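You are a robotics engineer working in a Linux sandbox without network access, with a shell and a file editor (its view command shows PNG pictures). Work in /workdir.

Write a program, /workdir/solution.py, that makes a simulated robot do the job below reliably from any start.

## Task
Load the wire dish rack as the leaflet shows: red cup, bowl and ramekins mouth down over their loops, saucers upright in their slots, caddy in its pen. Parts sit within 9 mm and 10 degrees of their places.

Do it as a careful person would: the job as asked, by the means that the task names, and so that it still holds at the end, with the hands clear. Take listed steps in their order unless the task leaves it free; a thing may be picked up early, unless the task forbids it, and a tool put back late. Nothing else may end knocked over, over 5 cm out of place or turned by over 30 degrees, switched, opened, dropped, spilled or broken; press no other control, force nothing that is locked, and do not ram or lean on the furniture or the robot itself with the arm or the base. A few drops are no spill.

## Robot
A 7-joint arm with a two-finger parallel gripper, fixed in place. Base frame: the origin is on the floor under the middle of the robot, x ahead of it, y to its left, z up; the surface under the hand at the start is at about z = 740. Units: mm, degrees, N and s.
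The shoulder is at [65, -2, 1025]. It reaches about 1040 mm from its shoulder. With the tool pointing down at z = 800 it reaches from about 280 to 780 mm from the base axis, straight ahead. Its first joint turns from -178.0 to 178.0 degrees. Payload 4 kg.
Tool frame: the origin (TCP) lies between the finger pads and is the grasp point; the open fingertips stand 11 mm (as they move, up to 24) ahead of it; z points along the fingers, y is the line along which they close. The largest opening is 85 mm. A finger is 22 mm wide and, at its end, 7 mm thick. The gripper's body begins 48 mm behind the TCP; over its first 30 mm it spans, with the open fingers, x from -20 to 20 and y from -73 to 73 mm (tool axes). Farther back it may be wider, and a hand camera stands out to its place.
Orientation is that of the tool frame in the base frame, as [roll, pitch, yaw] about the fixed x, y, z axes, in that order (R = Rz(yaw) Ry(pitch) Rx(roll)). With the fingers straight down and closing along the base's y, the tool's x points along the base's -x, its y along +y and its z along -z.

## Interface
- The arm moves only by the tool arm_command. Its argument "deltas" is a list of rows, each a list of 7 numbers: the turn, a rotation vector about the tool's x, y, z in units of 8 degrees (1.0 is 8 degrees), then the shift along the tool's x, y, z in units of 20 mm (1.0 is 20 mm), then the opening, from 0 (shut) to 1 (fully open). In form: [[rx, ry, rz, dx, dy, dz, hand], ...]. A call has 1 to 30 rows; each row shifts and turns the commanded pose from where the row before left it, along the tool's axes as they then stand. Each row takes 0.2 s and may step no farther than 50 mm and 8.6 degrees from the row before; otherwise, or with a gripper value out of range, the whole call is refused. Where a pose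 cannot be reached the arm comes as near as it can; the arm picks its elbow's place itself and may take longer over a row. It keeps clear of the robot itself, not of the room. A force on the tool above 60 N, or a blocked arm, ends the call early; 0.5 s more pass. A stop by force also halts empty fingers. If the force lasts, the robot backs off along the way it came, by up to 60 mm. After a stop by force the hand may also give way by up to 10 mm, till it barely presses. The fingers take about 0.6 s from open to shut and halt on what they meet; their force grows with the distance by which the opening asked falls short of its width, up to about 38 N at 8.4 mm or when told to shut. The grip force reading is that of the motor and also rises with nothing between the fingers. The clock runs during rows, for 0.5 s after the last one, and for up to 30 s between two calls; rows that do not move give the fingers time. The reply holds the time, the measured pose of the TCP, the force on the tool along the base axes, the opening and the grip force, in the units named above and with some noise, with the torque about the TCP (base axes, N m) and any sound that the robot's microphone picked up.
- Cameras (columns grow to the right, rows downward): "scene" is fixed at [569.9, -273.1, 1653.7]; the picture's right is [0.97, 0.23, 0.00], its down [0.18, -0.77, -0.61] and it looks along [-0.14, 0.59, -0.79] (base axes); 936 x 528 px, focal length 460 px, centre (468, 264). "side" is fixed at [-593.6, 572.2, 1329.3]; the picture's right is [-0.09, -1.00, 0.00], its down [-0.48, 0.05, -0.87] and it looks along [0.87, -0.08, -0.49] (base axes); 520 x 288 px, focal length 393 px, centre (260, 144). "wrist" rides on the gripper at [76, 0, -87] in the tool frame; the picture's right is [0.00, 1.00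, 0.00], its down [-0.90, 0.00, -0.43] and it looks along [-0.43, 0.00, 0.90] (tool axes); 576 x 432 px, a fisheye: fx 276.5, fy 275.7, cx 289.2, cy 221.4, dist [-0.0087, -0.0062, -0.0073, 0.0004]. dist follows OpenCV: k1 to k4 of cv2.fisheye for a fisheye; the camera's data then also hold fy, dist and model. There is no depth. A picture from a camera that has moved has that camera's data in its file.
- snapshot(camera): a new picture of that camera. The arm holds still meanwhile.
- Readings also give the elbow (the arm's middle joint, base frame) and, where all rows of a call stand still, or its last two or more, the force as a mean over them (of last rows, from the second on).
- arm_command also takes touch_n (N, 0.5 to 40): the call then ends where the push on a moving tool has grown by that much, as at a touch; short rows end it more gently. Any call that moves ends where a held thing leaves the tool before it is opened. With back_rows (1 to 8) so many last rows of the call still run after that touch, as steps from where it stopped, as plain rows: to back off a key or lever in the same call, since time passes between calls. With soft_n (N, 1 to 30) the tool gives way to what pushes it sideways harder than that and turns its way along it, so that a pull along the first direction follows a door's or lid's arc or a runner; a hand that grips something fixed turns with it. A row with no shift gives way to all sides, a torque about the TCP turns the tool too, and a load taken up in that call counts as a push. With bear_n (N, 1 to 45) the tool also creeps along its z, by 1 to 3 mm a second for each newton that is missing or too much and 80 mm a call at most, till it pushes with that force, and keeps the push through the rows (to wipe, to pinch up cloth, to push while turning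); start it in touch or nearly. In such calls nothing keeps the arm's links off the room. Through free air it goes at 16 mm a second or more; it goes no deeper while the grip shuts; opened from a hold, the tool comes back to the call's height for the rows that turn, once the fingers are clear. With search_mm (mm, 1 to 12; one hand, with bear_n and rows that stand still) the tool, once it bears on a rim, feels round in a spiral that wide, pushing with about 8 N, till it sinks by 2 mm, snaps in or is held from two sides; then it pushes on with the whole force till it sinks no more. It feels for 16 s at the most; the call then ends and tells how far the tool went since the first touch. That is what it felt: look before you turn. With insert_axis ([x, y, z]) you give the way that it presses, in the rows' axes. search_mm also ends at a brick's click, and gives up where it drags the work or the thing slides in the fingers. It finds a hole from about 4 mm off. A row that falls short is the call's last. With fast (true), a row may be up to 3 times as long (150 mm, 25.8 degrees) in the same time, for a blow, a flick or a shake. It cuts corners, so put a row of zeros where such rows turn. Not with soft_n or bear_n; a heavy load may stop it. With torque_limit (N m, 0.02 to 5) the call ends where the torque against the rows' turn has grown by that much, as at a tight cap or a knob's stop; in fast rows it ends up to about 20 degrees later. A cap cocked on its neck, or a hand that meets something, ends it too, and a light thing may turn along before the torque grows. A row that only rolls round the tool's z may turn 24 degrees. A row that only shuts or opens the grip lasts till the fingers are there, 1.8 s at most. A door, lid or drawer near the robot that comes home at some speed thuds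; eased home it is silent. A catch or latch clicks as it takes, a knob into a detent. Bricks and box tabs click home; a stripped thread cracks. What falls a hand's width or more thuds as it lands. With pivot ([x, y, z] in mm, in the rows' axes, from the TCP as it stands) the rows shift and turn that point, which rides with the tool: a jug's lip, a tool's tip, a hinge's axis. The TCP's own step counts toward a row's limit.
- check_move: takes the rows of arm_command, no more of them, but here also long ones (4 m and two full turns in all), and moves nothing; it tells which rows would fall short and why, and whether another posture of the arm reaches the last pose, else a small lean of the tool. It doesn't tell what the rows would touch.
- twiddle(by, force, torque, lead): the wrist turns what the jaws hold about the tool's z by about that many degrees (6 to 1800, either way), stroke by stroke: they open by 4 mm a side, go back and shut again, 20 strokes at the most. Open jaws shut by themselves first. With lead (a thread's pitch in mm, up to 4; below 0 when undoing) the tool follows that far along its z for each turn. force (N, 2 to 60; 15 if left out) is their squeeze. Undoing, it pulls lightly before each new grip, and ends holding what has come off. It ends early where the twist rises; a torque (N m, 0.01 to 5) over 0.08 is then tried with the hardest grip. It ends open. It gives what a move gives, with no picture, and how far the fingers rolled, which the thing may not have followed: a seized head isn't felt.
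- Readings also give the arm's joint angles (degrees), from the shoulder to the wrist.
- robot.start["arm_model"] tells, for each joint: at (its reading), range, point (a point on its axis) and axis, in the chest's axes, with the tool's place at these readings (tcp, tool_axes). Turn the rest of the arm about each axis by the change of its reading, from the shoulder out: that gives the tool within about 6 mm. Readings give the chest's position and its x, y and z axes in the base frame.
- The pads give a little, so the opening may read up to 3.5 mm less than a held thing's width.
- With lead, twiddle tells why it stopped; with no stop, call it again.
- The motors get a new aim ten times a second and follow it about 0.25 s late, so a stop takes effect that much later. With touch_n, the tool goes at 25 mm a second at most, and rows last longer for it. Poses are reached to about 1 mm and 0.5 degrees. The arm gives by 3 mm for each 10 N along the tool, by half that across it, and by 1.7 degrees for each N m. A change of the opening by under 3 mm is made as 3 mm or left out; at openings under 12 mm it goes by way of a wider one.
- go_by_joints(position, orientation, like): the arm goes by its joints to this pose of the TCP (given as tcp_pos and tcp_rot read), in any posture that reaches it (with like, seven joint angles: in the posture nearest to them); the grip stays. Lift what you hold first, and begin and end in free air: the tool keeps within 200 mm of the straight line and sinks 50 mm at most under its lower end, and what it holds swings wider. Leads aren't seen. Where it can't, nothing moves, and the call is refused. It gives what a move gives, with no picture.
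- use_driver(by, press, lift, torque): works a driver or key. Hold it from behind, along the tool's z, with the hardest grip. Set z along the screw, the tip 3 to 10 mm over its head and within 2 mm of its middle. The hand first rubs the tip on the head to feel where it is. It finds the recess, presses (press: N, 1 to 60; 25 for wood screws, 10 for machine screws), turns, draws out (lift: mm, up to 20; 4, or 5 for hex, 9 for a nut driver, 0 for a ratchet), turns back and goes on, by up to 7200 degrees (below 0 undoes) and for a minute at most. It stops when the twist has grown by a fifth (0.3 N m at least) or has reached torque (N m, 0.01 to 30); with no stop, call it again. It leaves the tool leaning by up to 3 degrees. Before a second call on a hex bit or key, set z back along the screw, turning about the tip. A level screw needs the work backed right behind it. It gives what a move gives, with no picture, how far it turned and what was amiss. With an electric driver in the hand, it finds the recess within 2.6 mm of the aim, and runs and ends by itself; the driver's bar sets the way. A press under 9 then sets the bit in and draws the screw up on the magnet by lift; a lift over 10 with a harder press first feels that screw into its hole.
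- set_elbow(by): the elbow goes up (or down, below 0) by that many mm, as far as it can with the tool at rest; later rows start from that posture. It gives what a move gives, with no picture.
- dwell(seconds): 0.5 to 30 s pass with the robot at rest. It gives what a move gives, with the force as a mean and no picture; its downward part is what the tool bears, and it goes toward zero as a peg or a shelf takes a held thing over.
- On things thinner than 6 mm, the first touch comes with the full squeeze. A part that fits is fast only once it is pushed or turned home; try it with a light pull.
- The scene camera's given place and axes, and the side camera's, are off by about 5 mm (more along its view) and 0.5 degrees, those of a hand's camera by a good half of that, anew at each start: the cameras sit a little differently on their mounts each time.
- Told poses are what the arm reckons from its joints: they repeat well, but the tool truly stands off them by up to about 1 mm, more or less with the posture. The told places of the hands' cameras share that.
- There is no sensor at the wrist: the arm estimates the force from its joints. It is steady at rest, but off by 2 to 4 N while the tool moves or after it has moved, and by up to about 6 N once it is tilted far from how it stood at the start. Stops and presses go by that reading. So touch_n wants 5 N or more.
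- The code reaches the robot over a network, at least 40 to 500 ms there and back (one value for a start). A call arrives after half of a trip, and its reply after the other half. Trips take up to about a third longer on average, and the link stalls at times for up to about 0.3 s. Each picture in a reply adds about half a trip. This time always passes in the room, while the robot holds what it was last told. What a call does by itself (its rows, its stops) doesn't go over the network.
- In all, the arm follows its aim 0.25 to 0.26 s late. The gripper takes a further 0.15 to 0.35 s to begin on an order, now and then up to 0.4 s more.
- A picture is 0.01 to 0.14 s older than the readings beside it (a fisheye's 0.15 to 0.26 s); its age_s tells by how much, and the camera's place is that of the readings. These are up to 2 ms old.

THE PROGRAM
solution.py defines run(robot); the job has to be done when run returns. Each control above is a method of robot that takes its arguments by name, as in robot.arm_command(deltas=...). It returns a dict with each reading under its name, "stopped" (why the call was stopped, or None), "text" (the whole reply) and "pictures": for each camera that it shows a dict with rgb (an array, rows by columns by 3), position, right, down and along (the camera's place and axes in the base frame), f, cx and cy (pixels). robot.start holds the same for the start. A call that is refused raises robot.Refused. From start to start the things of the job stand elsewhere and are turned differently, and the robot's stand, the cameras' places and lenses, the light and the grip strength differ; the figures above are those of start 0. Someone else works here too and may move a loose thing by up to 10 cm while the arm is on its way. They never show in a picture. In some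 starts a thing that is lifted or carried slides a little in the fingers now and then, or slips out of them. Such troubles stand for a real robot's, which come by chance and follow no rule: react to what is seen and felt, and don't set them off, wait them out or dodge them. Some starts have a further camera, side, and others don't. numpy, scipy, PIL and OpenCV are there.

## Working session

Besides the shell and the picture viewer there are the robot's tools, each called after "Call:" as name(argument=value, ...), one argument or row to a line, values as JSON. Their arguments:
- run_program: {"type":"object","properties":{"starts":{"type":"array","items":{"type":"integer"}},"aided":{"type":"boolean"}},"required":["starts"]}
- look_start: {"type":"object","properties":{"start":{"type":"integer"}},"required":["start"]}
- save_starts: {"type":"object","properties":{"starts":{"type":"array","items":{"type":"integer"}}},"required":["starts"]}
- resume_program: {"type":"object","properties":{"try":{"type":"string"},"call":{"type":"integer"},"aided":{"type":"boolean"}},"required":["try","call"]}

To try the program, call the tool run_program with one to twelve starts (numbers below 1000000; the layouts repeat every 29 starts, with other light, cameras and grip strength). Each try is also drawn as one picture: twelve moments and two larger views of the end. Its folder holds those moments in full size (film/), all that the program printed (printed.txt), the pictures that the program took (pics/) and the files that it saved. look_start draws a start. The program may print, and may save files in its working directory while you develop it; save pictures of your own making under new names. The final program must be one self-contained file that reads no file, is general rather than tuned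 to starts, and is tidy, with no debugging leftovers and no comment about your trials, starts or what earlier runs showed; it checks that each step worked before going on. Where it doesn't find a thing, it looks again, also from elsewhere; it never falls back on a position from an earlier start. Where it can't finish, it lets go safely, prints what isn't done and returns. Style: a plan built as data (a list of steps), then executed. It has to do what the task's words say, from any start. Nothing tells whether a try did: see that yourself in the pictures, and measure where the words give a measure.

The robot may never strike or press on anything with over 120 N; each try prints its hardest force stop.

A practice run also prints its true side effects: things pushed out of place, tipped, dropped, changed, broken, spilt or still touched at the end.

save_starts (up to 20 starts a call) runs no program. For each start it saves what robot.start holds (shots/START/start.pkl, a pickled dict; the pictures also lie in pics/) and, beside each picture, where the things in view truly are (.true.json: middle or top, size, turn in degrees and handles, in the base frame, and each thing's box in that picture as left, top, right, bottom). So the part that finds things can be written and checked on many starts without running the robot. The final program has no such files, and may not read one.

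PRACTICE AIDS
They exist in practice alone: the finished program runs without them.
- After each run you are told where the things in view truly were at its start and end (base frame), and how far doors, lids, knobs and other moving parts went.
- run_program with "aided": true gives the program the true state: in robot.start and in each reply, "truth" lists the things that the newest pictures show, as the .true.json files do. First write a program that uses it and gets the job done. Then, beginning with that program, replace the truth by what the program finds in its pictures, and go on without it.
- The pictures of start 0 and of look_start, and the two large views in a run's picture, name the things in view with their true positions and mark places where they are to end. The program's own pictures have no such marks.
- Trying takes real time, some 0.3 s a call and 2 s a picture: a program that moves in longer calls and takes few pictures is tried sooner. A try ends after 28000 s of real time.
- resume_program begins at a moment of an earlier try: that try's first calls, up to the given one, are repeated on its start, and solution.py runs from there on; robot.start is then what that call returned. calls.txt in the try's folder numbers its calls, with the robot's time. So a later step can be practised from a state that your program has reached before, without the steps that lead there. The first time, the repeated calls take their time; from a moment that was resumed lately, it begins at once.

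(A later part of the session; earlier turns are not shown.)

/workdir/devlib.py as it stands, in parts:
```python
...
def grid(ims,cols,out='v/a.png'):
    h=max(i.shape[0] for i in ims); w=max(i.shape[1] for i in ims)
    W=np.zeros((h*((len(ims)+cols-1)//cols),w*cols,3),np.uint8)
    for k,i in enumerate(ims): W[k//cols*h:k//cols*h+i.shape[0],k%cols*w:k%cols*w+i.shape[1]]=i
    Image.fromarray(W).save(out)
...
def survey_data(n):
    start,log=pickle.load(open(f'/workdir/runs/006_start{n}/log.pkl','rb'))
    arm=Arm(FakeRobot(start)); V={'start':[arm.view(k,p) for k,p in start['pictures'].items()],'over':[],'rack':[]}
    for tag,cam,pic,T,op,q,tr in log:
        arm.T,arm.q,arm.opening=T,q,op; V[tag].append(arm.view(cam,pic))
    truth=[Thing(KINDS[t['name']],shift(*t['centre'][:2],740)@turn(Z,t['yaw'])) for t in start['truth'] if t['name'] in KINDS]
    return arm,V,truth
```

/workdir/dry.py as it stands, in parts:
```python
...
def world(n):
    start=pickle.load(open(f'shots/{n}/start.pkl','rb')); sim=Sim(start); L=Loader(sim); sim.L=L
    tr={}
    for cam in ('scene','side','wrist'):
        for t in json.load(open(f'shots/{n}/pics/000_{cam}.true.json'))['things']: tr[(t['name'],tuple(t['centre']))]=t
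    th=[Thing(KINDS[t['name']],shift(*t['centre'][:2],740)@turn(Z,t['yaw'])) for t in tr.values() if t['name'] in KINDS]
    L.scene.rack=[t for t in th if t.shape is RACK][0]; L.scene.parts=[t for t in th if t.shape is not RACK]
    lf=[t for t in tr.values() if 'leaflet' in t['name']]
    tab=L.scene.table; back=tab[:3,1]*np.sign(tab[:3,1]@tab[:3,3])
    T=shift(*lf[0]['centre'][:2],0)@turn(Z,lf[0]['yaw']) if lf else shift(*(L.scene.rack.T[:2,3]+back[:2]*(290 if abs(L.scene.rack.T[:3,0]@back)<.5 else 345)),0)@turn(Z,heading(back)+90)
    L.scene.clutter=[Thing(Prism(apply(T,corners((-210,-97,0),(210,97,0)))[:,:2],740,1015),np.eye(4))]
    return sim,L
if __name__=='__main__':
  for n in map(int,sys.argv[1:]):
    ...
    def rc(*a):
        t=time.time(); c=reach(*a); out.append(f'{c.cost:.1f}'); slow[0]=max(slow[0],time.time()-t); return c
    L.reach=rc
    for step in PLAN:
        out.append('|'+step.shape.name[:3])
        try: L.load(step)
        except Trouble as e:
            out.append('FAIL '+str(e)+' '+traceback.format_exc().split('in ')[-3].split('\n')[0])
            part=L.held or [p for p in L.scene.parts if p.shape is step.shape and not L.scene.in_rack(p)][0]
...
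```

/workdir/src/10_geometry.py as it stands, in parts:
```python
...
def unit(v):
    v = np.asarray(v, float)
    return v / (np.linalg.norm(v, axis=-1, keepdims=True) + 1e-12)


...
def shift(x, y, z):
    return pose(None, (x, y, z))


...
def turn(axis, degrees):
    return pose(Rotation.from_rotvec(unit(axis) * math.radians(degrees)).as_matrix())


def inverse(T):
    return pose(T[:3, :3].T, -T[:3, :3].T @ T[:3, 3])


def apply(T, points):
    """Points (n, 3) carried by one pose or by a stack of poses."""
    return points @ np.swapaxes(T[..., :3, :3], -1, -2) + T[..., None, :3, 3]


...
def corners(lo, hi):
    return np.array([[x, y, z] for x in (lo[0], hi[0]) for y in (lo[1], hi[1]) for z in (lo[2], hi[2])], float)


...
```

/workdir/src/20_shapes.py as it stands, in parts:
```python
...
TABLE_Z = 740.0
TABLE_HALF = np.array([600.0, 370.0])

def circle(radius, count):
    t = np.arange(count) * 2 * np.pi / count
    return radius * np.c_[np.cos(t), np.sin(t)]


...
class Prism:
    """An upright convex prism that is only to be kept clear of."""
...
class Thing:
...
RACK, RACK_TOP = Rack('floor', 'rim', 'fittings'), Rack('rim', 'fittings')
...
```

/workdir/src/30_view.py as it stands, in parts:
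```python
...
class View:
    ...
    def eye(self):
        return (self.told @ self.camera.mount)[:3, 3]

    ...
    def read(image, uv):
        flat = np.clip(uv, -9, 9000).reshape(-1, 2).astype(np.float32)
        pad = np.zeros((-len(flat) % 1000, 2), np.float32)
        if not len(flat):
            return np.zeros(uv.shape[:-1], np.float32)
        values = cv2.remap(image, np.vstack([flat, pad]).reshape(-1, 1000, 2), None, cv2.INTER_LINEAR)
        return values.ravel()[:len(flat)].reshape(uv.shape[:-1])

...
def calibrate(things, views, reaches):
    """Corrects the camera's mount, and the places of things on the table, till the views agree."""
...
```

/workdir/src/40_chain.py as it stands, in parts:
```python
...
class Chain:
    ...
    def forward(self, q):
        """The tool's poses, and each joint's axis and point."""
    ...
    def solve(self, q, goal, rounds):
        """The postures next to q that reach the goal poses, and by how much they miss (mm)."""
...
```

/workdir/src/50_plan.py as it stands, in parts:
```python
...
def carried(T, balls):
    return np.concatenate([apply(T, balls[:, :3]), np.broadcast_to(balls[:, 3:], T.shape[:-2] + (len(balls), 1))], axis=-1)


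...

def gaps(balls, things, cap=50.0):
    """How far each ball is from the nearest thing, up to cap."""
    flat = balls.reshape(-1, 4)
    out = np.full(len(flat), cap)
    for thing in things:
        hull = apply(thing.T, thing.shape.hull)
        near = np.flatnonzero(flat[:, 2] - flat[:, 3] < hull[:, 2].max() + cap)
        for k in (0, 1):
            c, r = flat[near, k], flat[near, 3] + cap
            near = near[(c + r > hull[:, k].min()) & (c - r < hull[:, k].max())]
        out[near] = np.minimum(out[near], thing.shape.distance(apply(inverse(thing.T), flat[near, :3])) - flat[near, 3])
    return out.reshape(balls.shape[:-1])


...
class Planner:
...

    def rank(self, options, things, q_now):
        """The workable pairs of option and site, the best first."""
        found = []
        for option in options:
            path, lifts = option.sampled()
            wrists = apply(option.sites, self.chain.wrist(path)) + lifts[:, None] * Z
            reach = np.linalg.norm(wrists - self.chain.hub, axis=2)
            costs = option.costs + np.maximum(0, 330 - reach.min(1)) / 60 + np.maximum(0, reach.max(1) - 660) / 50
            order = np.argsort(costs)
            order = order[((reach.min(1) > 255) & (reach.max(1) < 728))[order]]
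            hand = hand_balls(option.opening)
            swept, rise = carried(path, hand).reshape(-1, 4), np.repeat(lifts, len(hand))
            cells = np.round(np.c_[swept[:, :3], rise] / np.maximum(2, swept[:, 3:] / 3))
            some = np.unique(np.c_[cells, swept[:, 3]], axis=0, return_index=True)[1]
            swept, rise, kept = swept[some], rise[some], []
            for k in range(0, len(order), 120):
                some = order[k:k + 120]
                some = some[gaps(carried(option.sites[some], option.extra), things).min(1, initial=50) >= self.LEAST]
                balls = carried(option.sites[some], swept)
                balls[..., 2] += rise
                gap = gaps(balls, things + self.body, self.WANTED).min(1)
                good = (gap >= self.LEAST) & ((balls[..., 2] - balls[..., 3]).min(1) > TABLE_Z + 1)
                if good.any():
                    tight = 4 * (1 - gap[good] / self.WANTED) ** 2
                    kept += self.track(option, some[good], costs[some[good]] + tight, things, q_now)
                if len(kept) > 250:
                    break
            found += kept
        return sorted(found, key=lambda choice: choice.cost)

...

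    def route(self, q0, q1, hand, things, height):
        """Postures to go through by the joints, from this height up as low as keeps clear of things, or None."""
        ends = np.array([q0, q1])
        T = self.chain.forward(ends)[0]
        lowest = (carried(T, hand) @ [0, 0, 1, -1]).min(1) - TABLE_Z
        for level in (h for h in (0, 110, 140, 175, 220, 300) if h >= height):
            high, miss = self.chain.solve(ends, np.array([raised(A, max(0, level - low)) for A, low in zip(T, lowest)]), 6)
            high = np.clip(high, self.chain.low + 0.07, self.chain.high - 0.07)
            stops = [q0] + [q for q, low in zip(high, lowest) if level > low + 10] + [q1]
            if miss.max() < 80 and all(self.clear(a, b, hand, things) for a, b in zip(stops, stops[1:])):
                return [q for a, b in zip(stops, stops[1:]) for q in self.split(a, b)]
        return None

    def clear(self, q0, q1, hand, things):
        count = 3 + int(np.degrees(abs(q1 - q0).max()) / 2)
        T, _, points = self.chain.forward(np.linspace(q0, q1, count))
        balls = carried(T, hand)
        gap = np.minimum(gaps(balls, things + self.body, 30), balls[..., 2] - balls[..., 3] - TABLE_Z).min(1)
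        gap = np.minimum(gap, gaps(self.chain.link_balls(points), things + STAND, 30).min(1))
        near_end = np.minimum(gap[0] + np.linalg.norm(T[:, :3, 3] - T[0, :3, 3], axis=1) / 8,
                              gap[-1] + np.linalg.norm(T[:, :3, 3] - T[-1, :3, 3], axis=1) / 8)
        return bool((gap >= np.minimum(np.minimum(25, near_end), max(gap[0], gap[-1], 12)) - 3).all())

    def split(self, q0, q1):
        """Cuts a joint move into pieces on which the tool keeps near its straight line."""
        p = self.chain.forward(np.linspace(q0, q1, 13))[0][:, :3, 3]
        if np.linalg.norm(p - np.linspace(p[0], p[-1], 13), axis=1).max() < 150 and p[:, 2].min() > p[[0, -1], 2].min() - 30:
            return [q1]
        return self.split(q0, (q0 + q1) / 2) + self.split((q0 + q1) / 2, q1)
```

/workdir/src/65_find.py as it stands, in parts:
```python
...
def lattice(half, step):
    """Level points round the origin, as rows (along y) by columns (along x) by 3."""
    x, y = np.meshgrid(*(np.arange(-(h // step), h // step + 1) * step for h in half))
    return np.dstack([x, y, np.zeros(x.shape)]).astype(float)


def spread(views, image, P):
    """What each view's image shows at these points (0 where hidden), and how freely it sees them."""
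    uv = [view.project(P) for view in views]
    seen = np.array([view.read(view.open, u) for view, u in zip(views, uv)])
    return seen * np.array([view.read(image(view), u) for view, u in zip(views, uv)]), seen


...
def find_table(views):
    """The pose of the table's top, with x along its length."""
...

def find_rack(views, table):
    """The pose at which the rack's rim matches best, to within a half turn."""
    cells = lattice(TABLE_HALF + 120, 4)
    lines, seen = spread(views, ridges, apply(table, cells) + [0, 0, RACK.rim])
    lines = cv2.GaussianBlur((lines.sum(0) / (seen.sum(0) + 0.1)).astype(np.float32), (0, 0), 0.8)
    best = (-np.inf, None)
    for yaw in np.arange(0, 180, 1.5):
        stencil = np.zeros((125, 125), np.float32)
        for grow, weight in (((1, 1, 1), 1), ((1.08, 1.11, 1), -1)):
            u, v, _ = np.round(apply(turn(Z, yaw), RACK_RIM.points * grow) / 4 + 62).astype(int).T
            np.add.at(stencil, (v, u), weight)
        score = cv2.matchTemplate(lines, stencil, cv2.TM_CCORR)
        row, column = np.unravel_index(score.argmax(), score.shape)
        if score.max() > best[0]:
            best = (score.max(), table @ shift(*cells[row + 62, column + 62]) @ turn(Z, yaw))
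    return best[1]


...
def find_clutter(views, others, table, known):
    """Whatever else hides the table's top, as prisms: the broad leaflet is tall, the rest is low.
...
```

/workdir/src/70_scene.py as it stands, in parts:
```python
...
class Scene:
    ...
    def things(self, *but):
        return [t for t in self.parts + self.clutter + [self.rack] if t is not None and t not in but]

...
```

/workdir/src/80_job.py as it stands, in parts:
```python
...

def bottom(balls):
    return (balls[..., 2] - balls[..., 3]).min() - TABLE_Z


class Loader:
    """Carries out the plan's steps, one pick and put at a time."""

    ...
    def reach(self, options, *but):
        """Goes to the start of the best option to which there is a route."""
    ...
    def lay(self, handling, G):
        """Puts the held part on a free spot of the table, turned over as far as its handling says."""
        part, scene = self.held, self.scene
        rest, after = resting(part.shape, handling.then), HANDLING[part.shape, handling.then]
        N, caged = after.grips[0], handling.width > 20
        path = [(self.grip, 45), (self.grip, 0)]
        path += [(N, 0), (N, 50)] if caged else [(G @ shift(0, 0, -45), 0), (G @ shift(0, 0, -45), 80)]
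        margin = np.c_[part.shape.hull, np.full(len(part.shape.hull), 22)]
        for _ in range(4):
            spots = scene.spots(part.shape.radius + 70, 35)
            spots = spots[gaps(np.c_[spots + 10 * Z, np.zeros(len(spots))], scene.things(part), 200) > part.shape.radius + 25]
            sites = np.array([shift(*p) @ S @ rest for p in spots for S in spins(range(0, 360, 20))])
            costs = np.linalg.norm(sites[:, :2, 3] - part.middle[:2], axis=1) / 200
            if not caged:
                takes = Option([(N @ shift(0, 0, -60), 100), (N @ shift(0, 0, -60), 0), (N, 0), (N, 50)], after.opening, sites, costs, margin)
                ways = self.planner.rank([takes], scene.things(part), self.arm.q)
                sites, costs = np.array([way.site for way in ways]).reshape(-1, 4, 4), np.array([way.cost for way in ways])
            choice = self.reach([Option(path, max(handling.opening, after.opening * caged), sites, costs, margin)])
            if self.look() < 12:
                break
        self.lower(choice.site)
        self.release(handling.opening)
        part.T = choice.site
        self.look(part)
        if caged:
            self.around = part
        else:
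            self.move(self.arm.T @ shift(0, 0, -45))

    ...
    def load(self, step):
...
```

```bash
cd /workdir && python - <<'EOF'
s=open('dry.py').read()
s=s.replace("""        t=time.time(); c=reach(*a); out.append""","""        t=time.time()
        try: c=reach(*a)
        except Trouble:
            ch=L.planner.rank(a[0],L.scene.things(L.held,*a[1:]),L.arm.q)
            out.append(f'[sites {[len(o.sites) for o in a[0]]} ranked {len(ch)} q {np.degrees(L.arm.q).round()} {np.degrees(ch[0].q).round() if ch else ""} p {L.arm.T[:3,3].round()}]')
            raise
        out.append""")
open('dry.py','w').write(s)
EOF
(python dry.py 0 2 4 12 14 24 28 > o1.txt 2>&1 & python dry.py 3 5 7 17 25 27 > o2.txt 2>&1; wait); cat o1.txt o2.txt | sort -n | grep -o "^[0-9]* \|\[sites[^F]*FAIL[^|]*"
```

```text
0 
[sites [304] ranked 0 q [ 71.  54.  -0.  59. -24.  48. -36.]  p [209. 730. 878.]] FAIL there is no clear way lay 
2 
[sites [60] ranked 85 q [-40.  34.  -0.  80.  -0.  66. -48.] [  44.   49.    0.   69.   38.   88. -130.] p [ 460. -336.  935.]] FAIL there is no clear way approach 
3 
[sites [60] ranked 67 q [-39.  37.  -0.  75.  -0.  68. -64.] [  28.   39.   -0.   91.   65.   38. -102.] p [ 484. -342.  935.]] FAIL there is no clear way approach 
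4 
[sites [400] ranked 0 q [ 24.  54.  -1.  60. -30.  60.  -6.]  p [618. 405. 878.]] FAIL there is no clear way lay 
5 
[sites [254] ranked 0 q [ 12.  40.  -1.  88. -26.  30. 141.]  p [674. 213. 878.]] FAIL there is no clear way lay 
7 
[sites [2862] ranked 50 q [ 83.  46.  -1.  79.  60.  41. -95.] [-25.  62.   0.  62. -34.  86. -43.] p [308. 669. 916.]] FAIL there is no clear way lay 
[sites [295] ranked 0 q [  70.   54.    0.   59.   10.   41. -110.]  p [358. 713. 878.]] FAIL there is no clear way lay 
12 
[sites [60] ranked 167 q [ 40.  40.  29.  85. -21.  61. -86.] [ -13.   14.    0.  113.   -0.   53. -136.] p [545. 205. 881.]] FAIL there is no clear way seat 
14 
[sites [13] ranked 34 q [-65.  61.  -2.  61. -46.  55.  10.] [ 14.  29.   0. 109.  54.  68. -45.] p [ 538. -534.  823.]] FAIL there is no clear way seat 
[sites [2, 2] ranked 18 q [-63.  50.   3.  40. -41.  81. -12.] [44. 26.  0. 93.  0. 61. -1.] p [ 538. -534. 1065.]] FAIL there is no clear way approach 
17 
[sites [13] ranked 34 q [-80.  59. -54. 103. 111.  25.  18.] [  6.  32.   0. 104.  59.  63. 131.] p [ 544. -432.  823.]] FAIL there is no clear way seat 
24 
[sites [13] ranked 0 q [ -84.   58.   -1.   69.  -37.   75. -140.]  p [ 302. -505.  823.]] FAIL there is no clear way seat 
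[sites [13] ranked 0 q [-28.  56.   3.  72.  49.  51. -16.]  p [ 537. -483.  823.]] FAIL there is no clear way seat 
25 
[sites [13] ranked 38 q [-63.  59.  -2.  66. -44.  63.  23.] [ 22.  33.   0. 101.  50.  74. -44.] p [ 527. -457.  823.]] FAIL there is no clear way seat 
[sites [2, 2] ranked 16 q [-62.  47.   1.  46. -41.  88.   1.] [53. 31.  0. 85.  0. 64. 29.] p [ 527. -457. 1065.]] FAIL there is no clear way approach 
27 
[sites [60] ranked 169 q [ 88.  48.  26.  68. -20.  69. -82.] [  39.   29.    0.   89.    0.   62. -127.] p [209. 574. 881.]] FAIL there is no clear way seat 
28 
[sites [411] ranked 0 q [37. 40.  2. 88. 30. 32. 31.]  p [626. 301. 878.]] FAIL there is no clear way lay 
```

```bash
cd /workdir && python - <<'EOF'
s=open('src/50_plan.py').read()
a=s.index('    def route('); b=s.index('    def clear(')
new='''    def route(self, q0, q1, hand, things, height):
        """Postures to go through by the joints, from this height up as low as keeps clear of things, or None."""
        for level in (h for h in (0, 110, 140, 175, 220, 270, 320, 380) if h >= height):
            ends = [self.eased(q, hand, level, 0) for q in (q0, q1)]
            if not (self.clear(q0, ends[0], hand, things) and self.clear(ends[1], q1, hand, things)):
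                continue
            ways = [ends] + [[ends[0], self.eased(sum(ends) / 2, hand, level, inward), ends[1]] for inward in (0, 90, 180)]
            ways += [[ends[0], *(self.eased(q, hand, level, 140) for q in ends), ends[1]]]
            for way in ways:
                if all(self.clear(a, b, hand, things) for a, b in zip(way, way[1:])):
                    stops = [q0, *way, q1]
                    return [q for a, b in zip(stops, stops[1:]) if a is not b for q in self.split(a, b)]
        return None

    def eased(self, q, hand, level, inward):
        """The posture with the hand raised to a level, if it is lower, and drawn toward the base."""
        T = self.chain.forward(q[None])[0][0]
        lift = max(0, level - bottom(carried(T, hand)))
        if lift < 10 and not inward:
            return q
        T = shift(*(inward * unit(self.chain.hub[:2] - T[:2, 3])), lift) @ T
        return np.clip(self.chain.solve(q[None], T, 6)[0][0], self.chain.low + 0.1, self.chain.high - 0.1)

'''
s=s[:a]+new+s[b:]
s=s.replace('''def gaps(balls''','''def bottom(balls):
    """How far the lowest of the balls is over the table."""
    return (balls[..., 2] - balls[..., 3]).min() - TABLE_Z


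def gaps(balls''')
s=s.replace("def rank(self, options, things, q_now):","def rank(self, options, things, q_now, enough=250):").replace("if len(kept) > 250","if len(kept) > enough")
open('src/50_plan.py','w').write(s)
s=open('src/80_job.py').read()
s=s.replace('''def bottom(balls):
    return (balls[..., 2] - balls[..., 3]).min() - TABLE_Z


''','')
s=s.replace('''                ways = self.planner.rank([takes], scene.things(part), self.arm.q)
''','''                ways = self.planner.rank([takes], scene.things(part), self.arm.q, 10000)
                ways = {way.site.tobytes(): way for way in reversed(ways)}.values()
''')
open('src/80_job.py','w').write(s)
s=open('dry.py').read()
s=s.replace("    return sim,L\n","""    if os.path.exists(f'runs/006_start{n}/log.pkl'):
        if not os.path.exists(f'v/clutter{n}.pkl'):
            arm,V,truth=survey_data(n); table=find_table(V['start']+V['over']); W=V['over'][:5]
            calibrate(truth,W+V['rack'],(14,10,7,5,3))
            pickle.dump((table,[c.shape.hull for c in find_clutter(W,V['over'][5:],table,truth)]),open(f'v/clutter{n}.pkl','wb'))
        L.scene.table,cl=pickle.load(open(f'v/clutter{n}.pkl','rb'))
        L.scene.clutter=[Thing(Prism(h[:,:2],740,h[:,2].max()),np.eye(4)) for h in cl]
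    return sim,L
""")
open('dry.py','w').write(s)
EOF
python -c "
import pickle; print(pickle.load(open('shots/0/start.pkl','rb'))['arm_model']['range'])"
(python dry.py $(seq 0 2 28) > o1.txt 2>&1 & python dry.py $(seq 1 2 28) > o2.txt 2>&1; wait); cat o1.txt o2.txt | sort -n
```

```text
[[-175.0, 175.0], [-126.0, 126.0], [-175.0, 175.0], [2.0, 145.0], [-175.0, 175.0], [-117.0, 117.0], [-175.0, 175.0]]
0 |sau 1.5 0.6 |sau 0.6 0.5 |cad 1.0 0.4 |cup 0.8 3.7 0.5 0.2 |bow 0.1 5.9 1.2 1.0 0.4 |ram 2.5 3.5 1.1 0.2 |ram 0.8 2.0 0.9 0.6 room 9 travel 2544 t 7 slow 1.0
1 |sau 1.4 0.7 |sau 0.6 0.6 |cad 0.6 0.5 |cup 0.5 2.2 0.6 0.3 |bow 0.4 1.8 1.1 0.6 0.2 |ram 2.1 1.0 0.6 0.5 |ram 1.2 0.8 0.5 0.7 room 6 travel 2512 t 6 slow 0.4
2 |sau 1.3 0.9 |sau 0.7 0.6 |cad 0.7 0.6 |cup 0.5 2.2 0.6 0.3 |bow 0.4 1.9 1.2 0.7 0.8 |ram 1.4 1.7 0.6 0.6 |ram 1.2 1.0 0.6 0.9 room 10 travel 2661 t 5 slow 0.5
3 |sau 1.9 0.7 |sau 0.6 0.5 |cad 0.6 0.5 |cup 0.4 2.0 0.5 0.1 |bow 0.4 2.3 1.3 0.7 0.4 |ram 1.9 1.4 0.7 0.5 |ram 1.1 1.0 0.5 0.8 room 6 travel 2555 t 5 slow 0.4
4 |sau 1.6 1.1 |sau 0.9 1.0 |cad 1.5 0.8 |cup 0.3 2.3 0.4 0.5 |bow 0.4 2.9 0.7 1.0 0.5 |ram 1.3 1.0 0.7 1.0 |ram 0.7 0.8 0.5 0.9 room 9 travel 2656 t 6 slow 0.5
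5 |sau 1.8 0.6 |sau 1.4 0.5 |cad 0.7 0.5 |cup 0.3 1.0 0.5 0.1 |bow 0.3 2.5 0.7 0.7 0.3 |ram 1.8 1.6 0.5 0.4 |ram 0.9 0.8 0.5 0.7 room 8 travel 2227 t 5 slow 0.4
6 |sau 2.0 1.1 |sau 0.6 0.6 |cad 1.1 0.3 |cup 0.4 3.7 0.4 0.3 |bow 0.2 6.2 1.1 0.6 0.4 |ram 3.2 1.9 0.9 0.2 |ram 0.6 1.4 0.7 0.7 room -4 travel 2781 t 8 slow 1.2
7 |sau 1.9 0.8 |sau 0.7 0.6 |cad 1.2 0.4 |cup 0.4 4.5 0.5 0.2 |bow 0.2 6.6 1.1 1.0 0.4 |ram 3.4 2.1 0.9 0.4 |ram 0.7 1.4 0.8 0.4 room -4 travel 2934 t 8 slow 1.3
8 |sau 2.3 1.1 |sau 1.5 0.8 |cad 1.5 0.4 |cup 0.9 4.7 0.5 0.1 |bow 0.4 5.9 [sites [13] ranked 4 q [ 44.  57.   0.  57. -36.  87.  35.] [  91.   61.  -23.   63.   68.  103. -143.] p [330. 516. 889.]] FAIL there is no clear way approach |ram 3.0 2.8 0.6 0.3 |ram 0.6 1.4 0.8 0.6 room 7 travel 2206 t 8 slow 1.3
9 |sau 1.8 0.7 |sau 0.6 0.6 |cad 1.6 1.5 |cup 0.6 [sites [2754] ranked 0 q [ 48.  47.  -1.  77. -29.  91. 144.]  p [215. 411. 916.]] FAIL there is no clear way lay |bow 0.4 [sites [188] ranked 0 q [ 52.  39.  -2.  90. -29.  30. 147.]  p [372. 553. 878.]] FAIL there is no clear way lay |ram 3.5 5.4 1.1 0.2 |ram 1.7 1.2 0.8 0.5 room 9 travel 2096 t 8 slow 1.4
10 |sau 1.6 0.8 |sau 0.6 0.6 |cad 0.8 0.5 |cup 0.4 2.4 0.5 0.2 |bow 0.6 2.1 1.2 0.7 0.3 |ram 2.2 1.5 0.5 0.5 |ram 1.1 1.0 0.6 0.8 room 8 travel 2473 t 6 slow 0.4
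11 |sau 1.4 1.1 |sau 0.9 0.9 |cad 0.9 0.4 |cup 0.2 0.8 0.5 0.1 |bow 0.2 2.4 [sites [13] ranked 19 q [ -0.  52.   1.  67. -34.  85.  41.] [  59.   55.    0.   70.   49.   94. -134.] p [568. 170. 889.]] FAIL there is no clear way approach |ram 1.9 1.4 0.5 0.8 |ram 0.8 0.9 0.5 0.8 room 6 travel 2169 t 6 slow 0.4
12 |sau 1.9 0.8 |sau 0.6 0.6 |cad 0.6 0.5 |cup 0.4 1.8 0.5 0.2 |bow 0.2 2.2 1.2 0.6 0.3 |ram 1.8 1.2 0.5 0.4 |ram 0.9 0.9 0.5 0.8 room 6 travel 2576 t 6 slow 0.6
13 |sau 1.7 0.8 |sau 0.6 0.6 |cad 0.8 0.5 |cup 0.5 1.3 0.5 0.2 |bow 0.3 2.5 1.1 0.7 0.4 |ram 1.0 1.1 0.5 0.6 |ram 1.1 1.0 0.5 0.8 room 6 travel 2520 t 6 slow 0.5
14 |sau 1.2 0.8 |sau 0.7 0.6 |cad 0.6 0.5 |cup 1.0 2.2 0.5 0.3 |bow 0.2 2.4 0.7 0.7 0.6 |ram 0.9 1.4 0.6 0.6 |ram 0.9 0.8 0.5 0.8 room 16 travel 2362 t 6 slow 0.4
15 |sau 1.6 0.5 |sau 0.6 0.6 |cad 0.8 0.4 |cup 0.4 3.6 0.4 0.3 |bow 0.2 5.8 1.2 0.7 0.4 |ram 2.9 1.9 0.9 0.3 |ram 0.7 1.3 0.5 0.5 room 6 travel 2411 t 8 slow 1.4
16 |sau 1.5 0.8 |sau 0.7 0.6 |cad 0.7 0.5 |cup 0.4 1.9 0.5 0.1 |bow 0.2 2.2 1.1 0.6 0.3 |ram 2.8 1.5 0.5 0.5 |ram 1.1 1.0 0.7 0.7 room 12 travel 2637 t 6 slow 0.4
17 |sau 1.8 0.8 |sau 1.6 0.6 |cad 0.6 0.5 |cup 0.5 2.6 0.4 0.3 |bow 0.6 2.3 0.6 0.6 0.3 |ram 1.4 1.3 0.5 0.5 |ram 0.8 0.9 0.5 0.8 room 6 travel 2398 t 6 slow 0.4
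18 |sau 1.4 0.8 |sau 0.6 0.6 |cad 0.8 0.5 |cup 0.4 2.4 0.6 0.3 |bow 0.2 2.4 1.2 0.6 0.3 |ram 1.3 1.5 0.7 0.3 |ram 0.6 0.8 0.5 0.6 room 6 travel 2383 t 6 slow 0.6
19 |sau 1.4 0.6 |sau 0.6 0.6 |cad 0.6 0.5 |cup 0.4 2.8 0.5 0.3 |bow 0.5 2.1 1.3 0.6 0.3 |ram 3.4 1.5 0.5 0.5 |ram 0.8 0.9 0.6 0.8 room 6 travel 2533 t 7 slow 0.8
20 |sau 1.9 0.8 |sau 0.6 0.6 |cad 0.6 0.5 |cup 0.4 3.2 0.4 0.3 |bow 0.3 1.6 1.3 0.6 0.6 |ram 1.4 1.7 0.5 0.7 |ram 1.0 0.8 0.5 0.6 room 12 travel 2415 t 6 slow 0.4
21 |sau 2.4 1.6 |sau 0.9 1.0 |cad 0.8 0.5 |cup 0.2 0.8 0.6 0.1 |bow 0.3 2.3 1.3 0.8 0.8 |ram 2.7 1.3 0.5 3.0 |ram 1.2 1.3 0.6 1.6 room 6 travel 2758 t 6 slow 0.5
22 |sau 2.1 1.0 |sau 0.6 0.6 |cad 1.2 0.3 |cup 0.3 4.2 0.4 0.2 |bow 0.3 6.9 1.4 0.6 0.2 |ram 3.5 1.9 1.0 0.4 |ram 0.7 1.3 0.8 0.6 room 6 travel 2390 t 9 slow 1.4
23 |sau 6.4 6.1 |sau 7.7 7.8 |cad 1.7 0.4 |cup 0.6 1.7 0.5 1.0 |bow 0.3 2.3 0.6 0.7 0.5 |ram 1.6 1.1 0.5 0.4 |ram 0.8 0.9 0.6 0.8 room 6 travel 2762 t 6 slow 0.4
24 |sau 20.4 [sites [13] ranked 0 q [ -89.   45.   -4.  101.  -56.   46. -140.]  p [ 293. -474.  823.]] FAIL there is no clear way seat |sau 21.0 [sites [13] ranked 0 q [-28.  56.   3.  72.  49.  51. -16.]  p [ 537. -483.  823.]] FAIL there is no clear way seat |cad 0.8 0.6 |cup 0.4 2.1 0.5 0.4 |bow 0.2 2.4 [sites [13] ranked 18 q [ -17.   52.    1.   68.  -36.   83. -141.] [  43.   55.    0.   72.   51.   91. -142.] p [603.  20. 889.]] FAIL there is no clear way approach |ram 1.0 1.3 0.6 0.4 |ram 0.6 0.8 0.5 2.0 room 5 travel 1747 t 5 slow 0.7
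25 |sau 1.4 0.8 |sau 0.6 0.6 |cad 0.8 0.5 |cup 0.5 4.0 0.5 0.3 |bow 0.6 2.0 1.1 0.6 0.4 |ram 2.0 1.3 0.5 0.6 |ram 0.6 0.8 0.5 0.8 room 9 travel 2446 t 6 slow 0.4
26 |sau 1.1 1.1 |sau 0.9 0.9 |cad 1.7 1.0 |cup 0.4 2.6 0.7 0.6 |bow 0.6 2.4 0.5 1.1 0.3 |ram 2.0 1.4 0.8 0.2 |ram 1.1 0.8 0.5 0.8 room 15 travel 2789 t 6 slow 0.5
27 |sau 1.8 0.8 |sau 1.3 1.1 |cad 2.3 1.1 |cup 0.3 3.6 0.8 0.4 |bow 0.2 5.5 2.9 1.2 0.4 |ram 2.9 2.5 1.0 0.4 |ram 0.6 0.7 0.5 0.5 room 9 travel 2816 t 7 slow 0.9
28 |sau 1.3 0.6 |sau 0.6 0.6 |cad 0.6 0.5 |cup 0.5 1.9 0.5 0.1 |bow 0.3 2.9 1.1 0.6 0.4 |ram 1.9 1.6 0.5 0.4 |ram 0.8 0.8 0.5 0.6 room 10 travel 2613 t 5 slow 0.5
```

```bash
cd /workdir && cat > maps.py <<'EOF'
from dry import *
def topmap(L,extra=()):
    im=np.full((760,760,3),255,np.uint8)
    px=lambda P:np.c_[430-P[:,1]*.38,600-P[:,0]*.38].round().astype(np.int32)
    cv2.polylines(im,[cv2.convexHull(px(apply(L.scene.table,corners((-600,-370,0),(600,370,0)))))],True,(150,100,0),2)
    for t in L.scene.things()+L.planner.body:
        cv2.polylines(im,[cv2.convexHull(px(apply(t.T,t.shape.hull)))],True,(255,0,0) if getattr(t.shape,'colour','')=='red' else (0,0,0),1)
    for lo,hi in RACK.blocks[5:]: cv2.polylines(im,[cv2.convexHull(px(apply(L.scene.rack.T,corners(lo,hi))))],True,(90,90,200),1)
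    for r in (255,728): cv2.polylines(im,[px(circle(r,60))],True,(0,160,0),1)
    return im
if __name__=='__main__': grid([topmap(world(int(n))[1])[100:740] for n in sys.argv[1:]],2)
EOF
python maps.py 9 8 24 23
```

```text
(no output)
```

View /workdir/v/a.png

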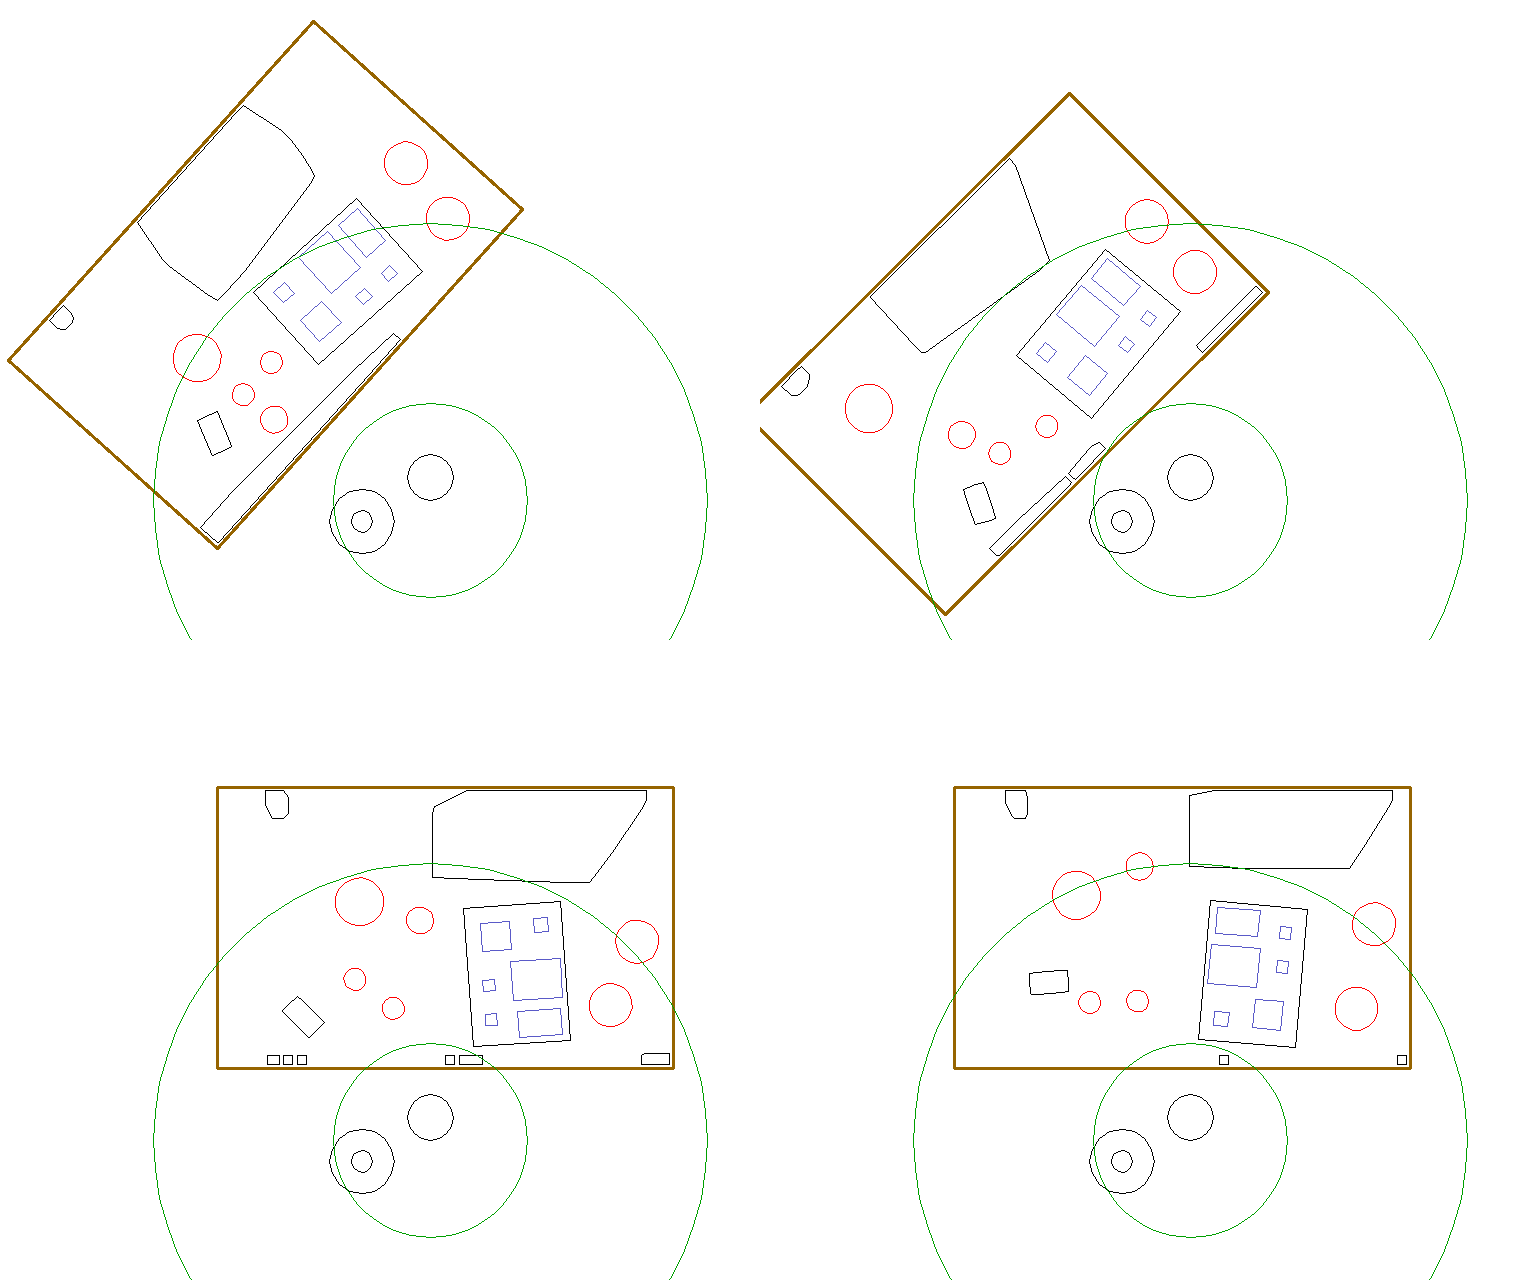

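```bash
cd /workdir && cat > t3.py <<'EOF'
from devlib import *
ims=[]
for n in map(int,sys.argv[1:]):
    arm,V,truth=survey_data(n); table=find_table(V['start']+V['over']); W=V['over'][:5]
    calibrate(truth,W+V['rack'],(14,10,7,5,3))
    cells=lattice(TABLE_HALF+100,2); P=apply(table,cells)
    im=np.zeros(cells.shape); 
    col=[spread(W,lambda v:v.raw[...,k].astype(np.float32),P) for k in range(3)]
    im=np.dstack([c.sum(0)/(s.sum(0)+1e-3) for c,s in col]).astype(np.uint8).copy()
    cv2.rectangle(im,(50,50),(im.shape[1]-51,im.shape[0]-51),(0,255,0),1); ims.append(im[::-1])
grid(ims,2)
EOF
python t3.py 9 8 24 23 0 1
```

```text
(no output)
```

View /workdir/v/a.png

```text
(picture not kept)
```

```bash
cd /workdir && python - <<'EOF'
s=open('src/20_shapes.py').read()
s=s.replace("TABLE_HALF = np.array([600.0, 370.0])","TABLE_HALF = np.array([600.0, 350.0])")
open('src/20_shapes.py','w').write(s)
s=open('src/65_find.py').read()
s=s.replace('''def find_rack(''','''def refine_table(T, views):
    """The pose near T that has the most wood just inside the table's edges and the least just outside."""
    cells, best = lattice(TABLE_HALF + 100, 4), (-np.inf, T)
    for yaw in np.arange(-5, 5.1, 0.5):
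        frame = T @ turn(Z, yaw)
        wood, seen = spread(views, is_wood, apply(frame, cells))
        share = ((wood.sum(0) - 0.5 * seen.sum(0)) / (seen.sum(0) + 0.1)).astype(np.float32)
        outside = (abs(lattice(TABLE_HALF + 24, 4)[..., :2]) - TABLE_HALF).max(2)
        score = cv2.matchTemplate(share, (-np.sign(outside) * (outside > -25)).astype(np.float32), cv2.TM_CCORR)
        row, column = np.unravel_index(score.argmax(), score.shape)
        if score.max() > best[0]:
            best = (score.max(), frame @ shift(4 * (column - score.shape[1] // 2), 4 * (row - score.shape[0] // 2), 0))
    return best[1]


def find_rack(''')
open('src/65_find.py','w').write(s)
s=open('t3.py').read()
s=s.replace("    cells=lattice","    table=refine_table(table,W)\n    cells=lattice")
s=s.replace("ims.append(im[::-1])","""
    for c in find_clutter(W,V['over'][5:],table,truth):
        cv2.polylines(im,[cv2.convexHull(((apply(inverse(table),c.shape.hull)[:,:2]+TABLE_HALF+100)/2).astype(np.int32))],True,(0,0,255),2)
    ims.append(cv2.resize(im[::-1],None,fx=.7,fy=.7))""").replace("grid(ims,2)","grid(ims,3)")
open('t3.py','w').write(s)
s=open('dry.py').read()
s=s.replace("(14,10,7,5,3))\n","(14,10,7,5,3)); table=refine_table(table,W)\n")
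open('dry.py','w').write(s)
EOF
rm -f v/clutter*; python t3.py 0 1 4 8 9 14 17 18 22 23 24 28
```

```text
(no output)
```

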